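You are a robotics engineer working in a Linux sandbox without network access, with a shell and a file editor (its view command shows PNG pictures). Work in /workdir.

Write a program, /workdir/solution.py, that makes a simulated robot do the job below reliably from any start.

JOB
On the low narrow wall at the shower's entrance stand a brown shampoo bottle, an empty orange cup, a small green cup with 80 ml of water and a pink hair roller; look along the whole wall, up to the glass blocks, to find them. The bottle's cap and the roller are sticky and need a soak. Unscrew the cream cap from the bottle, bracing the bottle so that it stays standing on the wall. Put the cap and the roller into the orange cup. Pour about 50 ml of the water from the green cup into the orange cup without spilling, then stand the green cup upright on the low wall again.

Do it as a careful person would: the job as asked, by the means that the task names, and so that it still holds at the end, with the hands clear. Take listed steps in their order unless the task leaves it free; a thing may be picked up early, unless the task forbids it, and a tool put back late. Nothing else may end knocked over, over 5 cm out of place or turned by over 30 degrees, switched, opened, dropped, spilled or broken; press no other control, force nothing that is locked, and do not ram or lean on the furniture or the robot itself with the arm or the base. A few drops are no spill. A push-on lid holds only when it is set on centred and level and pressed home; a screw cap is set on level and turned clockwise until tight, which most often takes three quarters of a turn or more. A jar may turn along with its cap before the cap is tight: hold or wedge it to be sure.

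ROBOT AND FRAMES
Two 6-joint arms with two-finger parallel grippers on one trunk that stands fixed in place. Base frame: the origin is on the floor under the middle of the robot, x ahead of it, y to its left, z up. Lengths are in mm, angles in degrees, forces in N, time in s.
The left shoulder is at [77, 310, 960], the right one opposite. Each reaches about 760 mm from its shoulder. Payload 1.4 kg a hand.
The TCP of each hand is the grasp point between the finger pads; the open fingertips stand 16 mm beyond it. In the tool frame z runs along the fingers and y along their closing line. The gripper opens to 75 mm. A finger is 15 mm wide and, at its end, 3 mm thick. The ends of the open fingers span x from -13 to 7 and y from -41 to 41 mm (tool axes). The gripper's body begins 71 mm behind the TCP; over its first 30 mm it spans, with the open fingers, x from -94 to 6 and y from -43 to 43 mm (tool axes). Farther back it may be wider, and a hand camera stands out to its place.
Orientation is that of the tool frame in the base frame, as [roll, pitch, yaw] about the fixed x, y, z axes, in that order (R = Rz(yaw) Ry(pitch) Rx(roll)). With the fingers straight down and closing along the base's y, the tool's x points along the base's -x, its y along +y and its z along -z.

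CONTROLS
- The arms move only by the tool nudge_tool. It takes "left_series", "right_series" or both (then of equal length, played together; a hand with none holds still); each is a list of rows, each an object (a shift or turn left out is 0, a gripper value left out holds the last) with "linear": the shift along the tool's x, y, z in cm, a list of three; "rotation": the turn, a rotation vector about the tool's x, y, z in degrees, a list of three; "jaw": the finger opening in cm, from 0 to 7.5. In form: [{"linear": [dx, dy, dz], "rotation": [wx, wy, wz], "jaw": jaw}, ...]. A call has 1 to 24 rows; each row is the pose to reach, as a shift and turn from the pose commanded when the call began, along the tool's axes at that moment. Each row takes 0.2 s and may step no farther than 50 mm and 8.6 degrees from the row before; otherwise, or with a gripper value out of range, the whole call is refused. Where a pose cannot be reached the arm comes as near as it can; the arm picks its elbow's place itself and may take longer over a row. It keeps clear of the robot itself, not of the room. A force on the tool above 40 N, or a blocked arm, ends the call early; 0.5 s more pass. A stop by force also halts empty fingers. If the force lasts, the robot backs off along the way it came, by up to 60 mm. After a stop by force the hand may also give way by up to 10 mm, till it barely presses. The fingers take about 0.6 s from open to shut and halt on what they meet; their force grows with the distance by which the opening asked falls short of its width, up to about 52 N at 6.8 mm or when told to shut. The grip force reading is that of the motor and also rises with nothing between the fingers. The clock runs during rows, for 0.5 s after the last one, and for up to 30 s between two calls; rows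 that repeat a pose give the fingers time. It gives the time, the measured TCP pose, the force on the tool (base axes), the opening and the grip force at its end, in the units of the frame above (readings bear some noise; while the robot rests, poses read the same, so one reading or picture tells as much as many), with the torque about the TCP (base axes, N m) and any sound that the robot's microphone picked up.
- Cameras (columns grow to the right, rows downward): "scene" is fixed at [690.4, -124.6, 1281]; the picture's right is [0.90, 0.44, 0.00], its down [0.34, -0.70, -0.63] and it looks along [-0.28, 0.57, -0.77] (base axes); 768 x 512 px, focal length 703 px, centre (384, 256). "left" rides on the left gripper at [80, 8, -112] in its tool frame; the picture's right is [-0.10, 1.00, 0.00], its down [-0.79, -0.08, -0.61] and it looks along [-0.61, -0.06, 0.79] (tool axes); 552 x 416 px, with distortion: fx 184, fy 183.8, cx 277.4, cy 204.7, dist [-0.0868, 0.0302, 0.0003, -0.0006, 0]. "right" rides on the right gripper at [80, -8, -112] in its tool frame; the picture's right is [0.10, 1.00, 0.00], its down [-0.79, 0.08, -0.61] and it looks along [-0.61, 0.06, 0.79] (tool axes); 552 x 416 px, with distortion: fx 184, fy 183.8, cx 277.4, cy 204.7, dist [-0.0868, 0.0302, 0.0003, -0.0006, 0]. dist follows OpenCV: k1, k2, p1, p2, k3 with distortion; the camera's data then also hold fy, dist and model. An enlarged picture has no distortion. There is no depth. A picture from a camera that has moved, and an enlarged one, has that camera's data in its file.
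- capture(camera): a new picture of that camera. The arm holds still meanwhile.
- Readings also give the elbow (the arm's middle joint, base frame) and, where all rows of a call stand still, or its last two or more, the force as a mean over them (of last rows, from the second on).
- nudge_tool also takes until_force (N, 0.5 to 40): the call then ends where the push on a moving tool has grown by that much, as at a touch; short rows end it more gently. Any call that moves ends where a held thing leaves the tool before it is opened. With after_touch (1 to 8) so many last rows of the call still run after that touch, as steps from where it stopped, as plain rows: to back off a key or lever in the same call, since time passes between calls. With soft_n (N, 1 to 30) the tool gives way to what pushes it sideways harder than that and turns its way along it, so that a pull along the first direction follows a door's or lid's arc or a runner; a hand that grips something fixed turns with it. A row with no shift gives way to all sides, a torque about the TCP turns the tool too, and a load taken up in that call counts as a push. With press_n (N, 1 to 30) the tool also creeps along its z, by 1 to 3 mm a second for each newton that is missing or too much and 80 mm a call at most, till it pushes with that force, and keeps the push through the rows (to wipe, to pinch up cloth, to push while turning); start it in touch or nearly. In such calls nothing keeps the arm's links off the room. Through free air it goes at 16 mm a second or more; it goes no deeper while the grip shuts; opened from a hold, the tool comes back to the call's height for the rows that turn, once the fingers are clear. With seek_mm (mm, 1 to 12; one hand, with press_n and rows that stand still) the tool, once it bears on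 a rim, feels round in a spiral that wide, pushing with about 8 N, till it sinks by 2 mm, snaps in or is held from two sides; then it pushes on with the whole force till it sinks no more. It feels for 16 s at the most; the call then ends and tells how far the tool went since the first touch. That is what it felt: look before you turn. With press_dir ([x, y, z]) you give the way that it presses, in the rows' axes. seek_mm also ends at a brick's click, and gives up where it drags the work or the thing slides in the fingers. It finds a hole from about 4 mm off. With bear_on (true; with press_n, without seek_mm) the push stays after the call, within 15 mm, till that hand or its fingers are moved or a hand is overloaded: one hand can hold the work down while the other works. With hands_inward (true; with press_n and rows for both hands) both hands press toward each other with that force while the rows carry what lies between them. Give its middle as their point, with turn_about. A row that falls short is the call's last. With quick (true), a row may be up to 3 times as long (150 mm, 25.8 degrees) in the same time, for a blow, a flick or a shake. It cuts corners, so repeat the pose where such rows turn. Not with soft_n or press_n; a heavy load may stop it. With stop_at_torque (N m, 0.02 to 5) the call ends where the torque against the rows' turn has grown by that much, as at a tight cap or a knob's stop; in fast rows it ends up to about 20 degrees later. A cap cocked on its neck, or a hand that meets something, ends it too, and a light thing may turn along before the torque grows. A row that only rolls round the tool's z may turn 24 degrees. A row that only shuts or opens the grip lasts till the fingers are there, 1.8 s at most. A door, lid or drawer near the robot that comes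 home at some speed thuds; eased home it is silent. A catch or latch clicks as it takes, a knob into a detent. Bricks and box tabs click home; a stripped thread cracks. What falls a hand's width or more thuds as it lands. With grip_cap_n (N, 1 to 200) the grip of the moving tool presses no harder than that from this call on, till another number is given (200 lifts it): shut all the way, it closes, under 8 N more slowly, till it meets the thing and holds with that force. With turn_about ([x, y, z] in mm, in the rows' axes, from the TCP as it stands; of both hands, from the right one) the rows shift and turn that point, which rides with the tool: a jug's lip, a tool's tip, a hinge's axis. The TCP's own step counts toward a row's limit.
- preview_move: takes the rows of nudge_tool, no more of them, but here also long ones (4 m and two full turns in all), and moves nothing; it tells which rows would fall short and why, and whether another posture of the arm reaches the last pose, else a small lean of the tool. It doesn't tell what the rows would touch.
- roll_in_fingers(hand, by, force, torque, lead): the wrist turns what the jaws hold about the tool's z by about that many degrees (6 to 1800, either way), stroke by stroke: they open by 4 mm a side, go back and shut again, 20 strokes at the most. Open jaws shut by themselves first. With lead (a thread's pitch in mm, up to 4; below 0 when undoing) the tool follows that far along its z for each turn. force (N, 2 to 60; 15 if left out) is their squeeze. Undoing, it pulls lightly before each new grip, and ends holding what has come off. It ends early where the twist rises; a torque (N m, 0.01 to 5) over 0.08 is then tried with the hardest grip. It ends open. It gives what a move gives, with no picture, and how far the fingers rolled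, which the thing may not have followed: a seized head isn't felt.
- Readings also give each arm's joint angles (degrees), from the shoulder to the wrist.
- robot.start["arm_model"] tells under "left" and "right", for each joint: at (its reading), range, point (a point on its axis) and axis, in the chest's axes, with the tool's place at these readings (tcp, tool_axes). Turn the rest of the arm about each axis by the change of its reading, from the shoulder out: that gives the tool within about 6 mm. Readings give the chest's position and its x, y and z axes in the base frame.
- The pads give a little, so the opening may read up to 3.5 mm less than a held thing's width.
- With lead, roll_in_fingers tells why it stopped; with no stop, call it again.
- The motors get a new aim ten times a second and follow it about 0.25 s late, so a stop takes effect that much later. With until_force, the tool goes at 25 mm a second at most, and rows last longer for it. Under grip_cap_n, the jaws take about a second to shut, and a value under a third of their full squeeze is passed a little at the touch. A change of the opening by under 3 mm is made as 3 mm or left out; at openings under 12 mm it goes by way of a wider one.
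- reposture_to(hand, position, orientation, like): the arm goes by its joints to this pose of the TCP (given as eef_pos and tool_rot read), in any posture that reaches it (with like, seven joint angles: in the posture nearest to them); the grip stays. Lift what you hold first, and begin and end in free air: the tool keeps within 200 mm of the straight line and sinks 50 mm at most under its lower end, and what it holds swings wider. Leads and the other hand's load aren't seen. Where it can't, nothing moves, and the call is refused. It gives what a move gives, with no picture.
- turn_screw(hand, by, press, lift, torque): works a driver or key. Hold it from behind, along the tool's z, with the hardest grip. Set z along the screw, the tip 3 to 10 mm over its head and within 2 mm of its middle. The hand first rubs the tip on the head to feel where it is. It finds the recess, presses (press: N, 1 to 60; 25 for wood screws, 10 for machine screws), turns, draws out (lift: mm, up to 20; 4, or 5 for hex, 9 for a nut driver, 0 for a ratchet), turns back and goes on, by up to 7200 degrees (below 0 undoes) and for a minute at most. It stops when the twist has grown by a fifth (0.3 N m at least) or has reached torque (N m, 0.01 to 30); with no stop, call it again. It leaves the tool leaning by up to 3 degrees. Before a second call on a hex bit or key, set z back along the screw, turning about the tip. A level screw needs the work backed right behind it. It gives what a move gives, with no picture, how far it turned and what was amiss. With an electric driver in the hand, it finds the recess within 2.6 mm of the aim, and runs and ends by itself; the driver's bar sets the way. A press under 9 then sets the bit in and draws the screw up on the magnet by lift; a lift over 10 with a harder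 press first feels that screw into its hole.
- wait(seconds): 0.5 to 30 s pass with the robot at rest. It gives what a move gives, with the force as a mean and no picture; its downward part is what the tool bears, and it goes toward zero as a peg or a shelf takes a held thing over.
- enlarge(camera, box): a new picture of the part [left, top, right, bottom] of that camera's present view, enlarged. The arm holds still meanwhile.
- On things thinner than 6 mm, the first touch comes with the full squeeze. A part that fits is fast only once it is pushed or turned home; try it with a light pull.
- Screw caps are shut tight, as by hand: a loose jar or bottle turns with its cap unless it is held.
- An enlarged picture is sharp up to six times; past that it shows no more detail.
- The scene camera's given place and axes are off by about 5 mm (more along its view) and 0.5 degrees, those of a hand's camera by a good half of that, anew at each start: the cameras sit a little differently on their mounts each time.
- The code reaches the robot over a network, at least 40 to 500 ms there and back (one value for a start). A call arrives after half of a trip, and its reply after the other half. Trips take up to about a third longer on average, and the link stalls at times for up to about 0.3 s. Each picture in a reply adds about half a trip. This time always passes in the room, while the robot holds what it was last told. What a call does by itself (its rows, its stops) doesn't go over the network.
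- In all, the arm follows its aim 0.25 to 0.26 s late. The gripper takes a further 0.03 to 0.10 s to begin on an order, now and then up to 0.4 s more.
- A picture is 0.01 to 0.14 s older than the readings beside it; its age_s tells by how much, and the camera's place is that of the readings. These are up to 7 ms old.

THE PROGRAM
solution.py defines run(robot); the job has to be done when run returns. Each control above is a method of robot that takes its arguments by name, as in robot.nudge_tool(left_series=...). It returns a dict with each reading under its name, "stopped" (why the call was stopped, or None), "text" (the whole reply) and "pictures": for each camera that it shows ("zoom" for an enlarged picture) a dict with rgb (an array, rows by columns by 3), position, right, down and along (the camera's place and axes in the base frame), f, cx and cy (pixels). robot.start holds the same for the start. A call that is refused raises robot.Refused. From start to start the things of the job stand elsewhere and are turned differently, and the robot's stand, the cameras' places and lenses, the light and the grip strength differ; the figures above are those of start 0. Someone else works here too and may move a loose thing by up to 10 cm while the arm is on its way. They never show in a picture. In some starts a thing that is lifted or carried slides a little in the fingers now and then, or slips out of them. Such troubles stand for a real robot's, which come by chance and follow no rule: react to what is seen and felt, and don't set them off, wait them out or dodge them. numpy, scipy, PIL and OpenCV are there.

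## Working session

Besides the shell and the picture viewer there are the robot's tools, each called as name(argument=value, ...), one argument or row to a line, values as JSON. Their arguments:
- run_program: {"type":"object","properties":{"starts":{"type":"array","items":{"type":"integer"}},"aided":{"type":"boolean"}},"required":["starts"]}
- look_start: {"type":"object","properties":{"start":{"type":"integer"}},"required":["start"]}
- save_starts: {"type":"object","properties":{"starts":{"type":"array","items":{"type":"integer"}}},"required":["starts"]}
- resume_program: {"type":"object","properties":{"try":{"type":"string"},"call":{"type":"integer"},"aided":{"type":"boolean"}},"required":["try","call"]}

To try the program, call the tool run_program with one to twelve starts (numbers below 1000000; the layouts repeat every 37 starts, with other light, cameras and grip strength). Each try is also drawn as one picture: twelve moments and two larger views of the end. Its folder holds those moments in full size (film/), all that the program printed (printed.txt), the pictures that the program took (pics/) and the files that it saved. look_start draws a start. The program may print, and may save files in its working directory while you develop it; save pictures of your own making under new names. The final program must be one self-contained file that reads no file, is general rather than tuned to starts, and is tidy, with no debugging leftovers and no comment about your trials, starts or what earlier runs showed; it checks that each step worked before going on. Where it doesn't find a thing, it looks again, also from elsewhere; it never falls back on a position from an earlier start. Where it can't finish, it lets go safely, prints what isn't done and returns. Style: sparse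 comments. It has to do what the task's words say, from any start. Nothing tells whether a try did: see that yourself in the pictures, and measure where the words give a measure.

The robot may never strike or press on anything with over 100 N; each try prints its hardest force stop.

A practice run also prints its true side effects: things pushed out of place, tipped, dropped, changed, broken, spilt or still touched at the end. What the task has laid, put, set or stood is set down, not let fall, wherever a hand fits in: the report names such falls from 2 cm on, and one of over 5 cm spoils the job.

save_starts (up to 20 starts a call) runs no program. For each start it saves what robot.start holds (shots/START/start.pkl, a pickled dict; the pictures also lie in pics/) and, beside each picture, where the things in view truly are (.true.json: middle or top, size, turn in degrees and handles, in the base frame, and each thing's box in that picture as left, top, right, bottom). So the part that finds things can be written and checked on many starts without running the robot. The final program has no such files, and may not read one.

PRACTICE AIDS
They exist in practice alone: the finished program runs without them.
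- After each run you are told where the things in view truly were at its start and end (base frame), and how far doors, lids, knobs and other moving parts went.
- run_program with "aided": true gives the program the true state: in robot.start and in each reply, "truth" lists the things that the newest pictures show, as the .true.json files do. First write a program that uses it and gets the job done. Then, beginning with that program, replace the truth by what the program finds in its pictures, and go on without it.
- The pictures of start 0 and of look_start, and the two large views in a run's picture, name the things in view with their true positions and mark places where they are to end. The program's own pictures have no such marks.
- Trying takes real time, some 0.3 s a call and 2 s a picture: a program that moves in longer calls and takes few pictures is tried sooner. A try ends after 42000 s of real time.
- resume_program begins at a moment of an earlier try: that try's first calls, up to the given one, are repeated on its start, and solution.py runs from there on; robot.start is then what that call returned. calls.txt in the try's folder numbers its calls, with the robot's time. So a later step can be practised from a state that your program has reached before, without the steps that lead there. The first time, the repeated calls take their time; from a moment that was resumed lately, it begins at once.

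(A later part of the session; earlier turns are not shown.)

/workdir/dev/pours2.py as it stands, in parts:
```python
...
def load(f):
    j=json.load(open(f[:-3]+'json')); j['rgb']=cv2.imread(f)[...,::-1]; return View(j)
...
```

View /tmp/a.png

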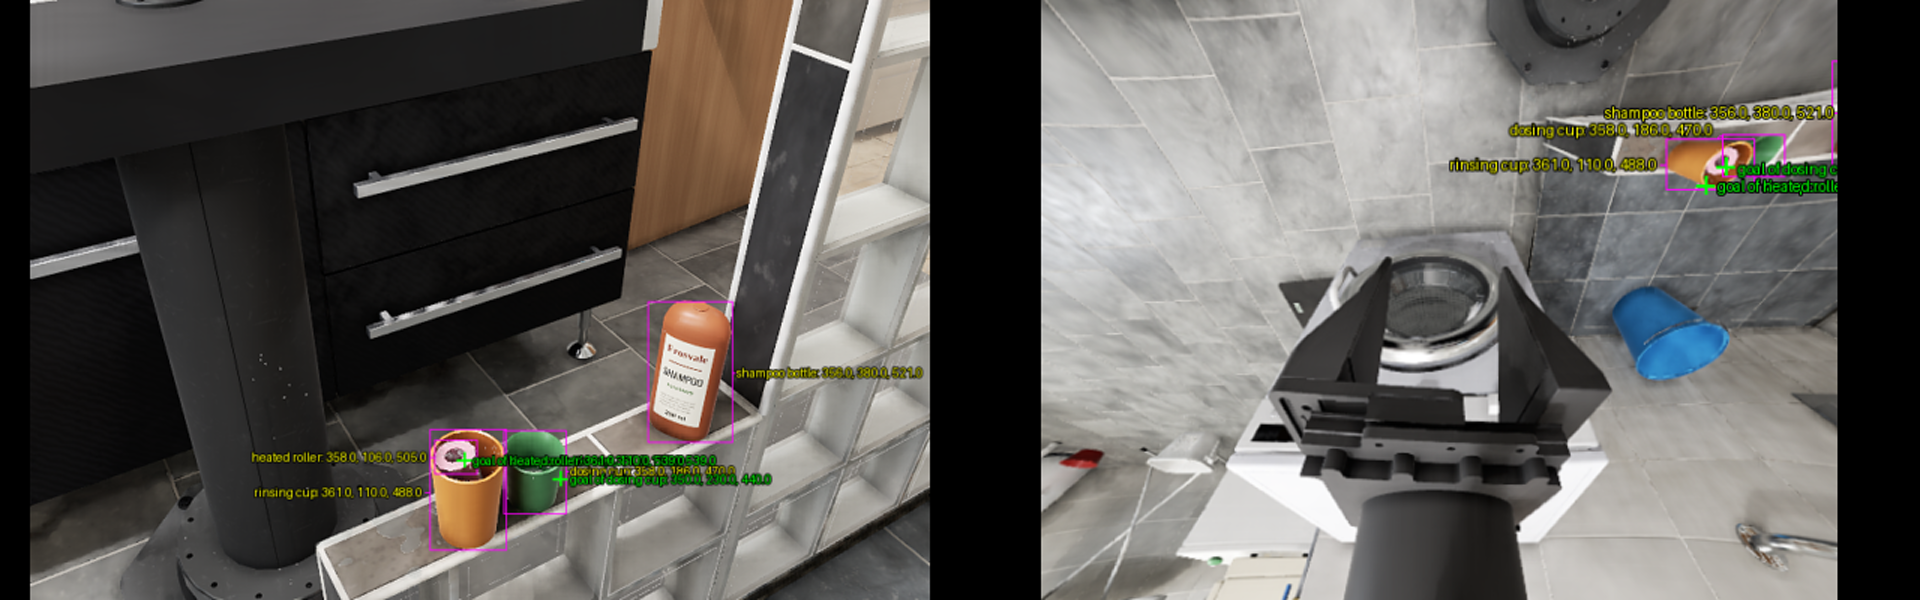

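```bash
cd /workdir/runs; python3 - <<'EOF'
import cv2,glob,json,numpy as np
ims=[]
for run,p in (('071_start326',(361,90,440)),('068_start316',(351,-139,440)),('068_start318',(352,110,440))):
    fs=sorted(glob.glob(run+'/pics/*zoom.png'),key=lambda f:int(f.split('/')[-1].split('_')[0]))
    eye=np.array(json.load(open(run+'/pics/000_scene.json'))['position'])
    sc=[f for f in fs if (lambda j:np.linalg.norm(j['position']-eye)<1 and j['f']<3500)(json.load(open(f[:-3]+'json')))]
    col=[]
    for f in sc[1],sc[-1]:
        j=json.load(open(f[:-3]+'json')); d=np.array(p)-j['position']; z=d@j['along']
        c=np.array([d@j['right'],d@j['down']])/z*j['f']+[j['cx'],j['cy']]; w=int(260*j['f']/z)
        col.append(cv2.resize(cv2.convertScaleAbs(cv2.getRectSubPix(cv2.imread(f),(w,w*3//4),c.tolist()),alpha=1.3),(600,450),interpolation=cv2.INTER_CUBIC))
    cv2.putText(col[0],run[-3:],(5,25),0,0.8,(0,255,255),2); ims.append(np.vstack(col))
cv2.imwrite('/tmp/a.png',np.hstack(ims))
EOF
```

```text
(no output)
```

View /tmp/a.png

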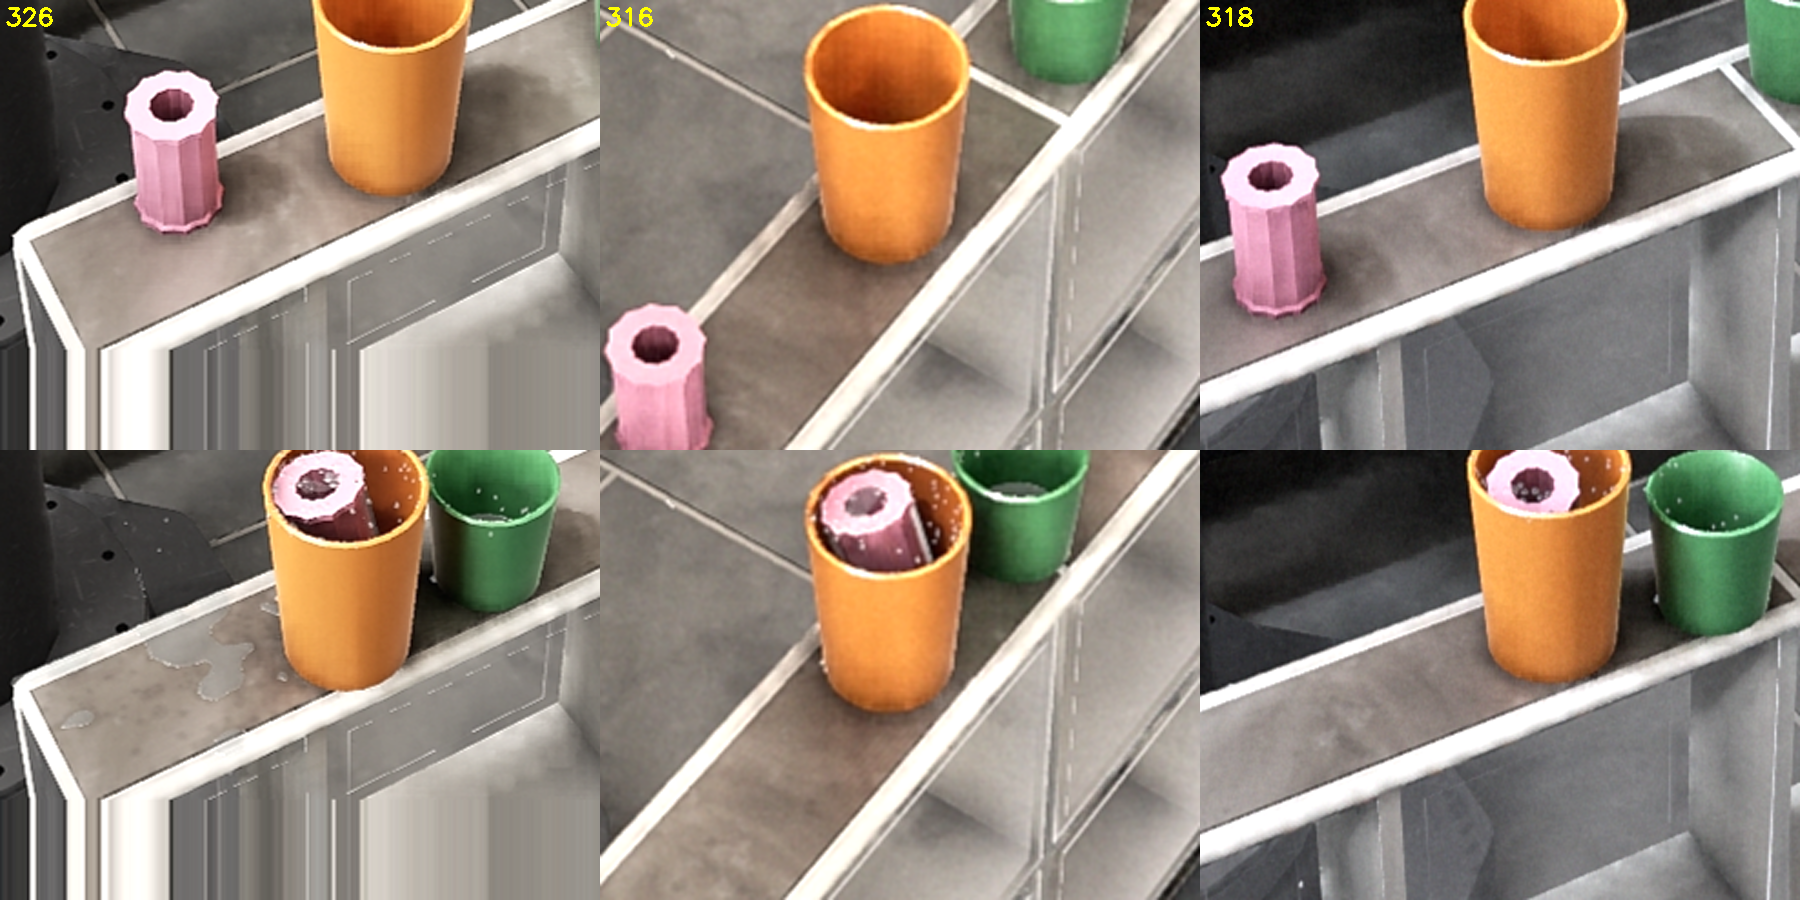

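```bash
cd /workdir; ls -la; cmp solution.py dev/old/v11/solution.py && echo same_as_v11; python3 -m py_compile solution.py && echo compiles; wc -l solution.py; grep -n "open(\|pickle\|imwrite\|truth\|np.load\|np.save" solution.py; grep -c "#" solution.py
```

```text
total 148
drwxr-xr-x   9 agent agent   4096 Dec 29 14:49 .
drwxr-xr-x  22 root  root    4096 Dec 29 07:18 ..
drwx------   3 agent agent   4096 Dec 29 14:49 .config
drwxr-xr-x   2 agent agent   4096 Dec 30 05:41 __pycache__
-rw-r--r--   1 agent agent   1104 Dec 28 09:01 ana.py
drwxr-xr-x   3 agent agent   4096 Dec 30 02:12 dev
-rw-r--r--   1 agent agent    754 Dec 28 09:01 mont.py
drwxr-xr-x   2 agent agent   4096 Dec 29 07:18 pics
drwxr-xr-x 192 agent agent   4096 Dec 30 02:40 runs
drwxr-xr-x 122 agent agent   4096 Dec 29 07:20 shots
-rw-r--r--   1 agent agent 104683 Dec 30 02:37 solution.py
drwxr-xr-x   3 agent agent   4096 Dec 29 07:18 start0
same_as_v11
compiles
2127 solution.py
8
```

```bash
cd /workdir; ls dev; ls -d */ ; ls -t runs 2>/dev/null | head -40
```

```text
arm.py
base.py
blob.py
cap0.pkl
cap1.pkl
cases.py
e1.py
e10.py
e11.py
e12.py
e13.py
e14.py
e15.py
e16.py
e17.py
e18.py
e19.py
e2.py
e20.py
e21.py
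e22.py
e23.py
e3.py
e4.py
e5.py
e6.py
e7.py
e8.py
e9.py
ed.py
exp.txt
fit.py
flex.pkl
geo.py
job.py
kin.py
mk.sh
mock.py
old
ovl.py
pic.py
plan.py
pours.py
pours2.py
replay.py
room.py
rp.py
s295.pkl
self3.pkl
self5.pkl
shapefit.py
sheet.py
spy.py
t1.py
t10.py
t11.py
t12.py
t2.py
t3.py
t33.py
t4.py
t5.py
t6.py
t7.py
t8.py
t9.py
t_108.py
t_222.py
t_260.py
t_265.py
t_276.py
t_282.py
t_295.py
t_all.py
t_arms.py
t_ax.py
t_br.py
t_cap.py
t_cap2.py
t_cap3.py
t_cap4.py
t_cap5.py
t_ck.py
t_cups.py
t_dbg.py
t_edge.py
t_elb.py
t_ext.py
t_fall.py
t_find.py
t_find2.py
t_flex.py
t_flex2.py
t_fric.py
t_hand.py
t_held.py
t_held2.py
t_hi.py
t_hs.py
t_k.py
t_lay.py
t_miss.py
t_mock1.py
t_pose.py
t_press.py
t_pw.py
t_reach.py
t_reach2.py
t_rect.py
t_rel.py
t_rim.py
t_self.py
t_self2.py
t_self3.py
t_self4.py
t_tip.py
t_tip2.py
t_top.py
t_veto.py
t_wall.py
t_wall2.py
t_wall3.py
t_wall4.py
t_wall5.py
t_wall6.py
t_wall7.py
t_wall8.py
t_wall9.py
t_water.py
t_water2.py
t_wf.py
t_wh.py
t_ws.py
v0.py
vis.py
x1.py
x2.py
xa.py
xb.py
xs.py
__pycache__/
dev/
pics/
runs/
shots/
start0/
071_start332
071_start326
071_start329
071_start331
071_start330
071_start322
071_start323
071_start324
071_start321
071_start327
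071_start325
071_start328
070_start316
070_start319
069_start315
069_start319
068_start311
068_start318
068_start320
068_start313
068_start317
068_start302
068_start315
068_start316
068_start265
068_start314
068_start312
068_start319
067_start303
067_start301
067_start302
067_start305
067_start304
067_start282
067_start307
067_start309
067_start308
067_start306
067_start276
067_start310
```

```bash
cd /workdir/runs; ls 071_start326; for d in 068_start* 071_start*; do echo "== $d"; cat $d/printed.txt | cut -c1-170 | tail -6; done; echo; grep -n "#" ../solution.py
```

```text
calls.txt
film
film.png
pics
printed.txt
solution.py
== 068_start265
Trouble: moved: roller
Done.
== 068_start302
Done.
== 068_start311
Trouble: moved: roller
Done.
== 068_start312
Trouble: moved: roller
Done.
== 068_start313
Trouble: the green does not show where it was
Done.
== 068_start314
Trouble: moved: bottle
Done.
== 068_start315
Done.
== 068_start316
Done.
== 068_start317
Done.
== 068_start318
Done.
== 068_start319
Done.
== 068_start320
Done.
== 071_start321
Done.
== 071_start322
Trouble: the green does not show where it was
Done.
== 071_start323
Trouble: moved: roller
Done.
== 071_start324
Trouble: the bottle does not show where it was
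Done.
== 071_start325
Done.
== 071_start326
NoWay: there is no clear way for the left arm
Done.
== 071_start327
Done.
== 071_start328
Done.
== 071_start329
Done.
== 071_start330
Done.
== 071_start331
Trouble: moved: roller
Done.
== 071_start332
Done.

103:# Colour, narrowest and widest radius, height.
107:# Hue, hue tolerance, saturation ramp, and a channel mix that drops at the outline.
246:            # From close above, the foot of the bottle's cap is lost in shade, but the rim of its top is plain.
648:# Boxes in the wall's frame: x along it toward the glass blocks, z up from its top.
757:# What sets an arm off its readings: joint offsets, sag per N m, the shoulder's shift and its tilt.
1204:# Least marks to ask of a plan, and what settling for them counts in shifts.
1207:# Ways to hold the bottle, the firmest first: pitch, height, and how far the grasp point stays short of its axis.
1211:# Height of the grasp point, open and shut width of the fingers, their force, the mass, and the pitches that suit.
```

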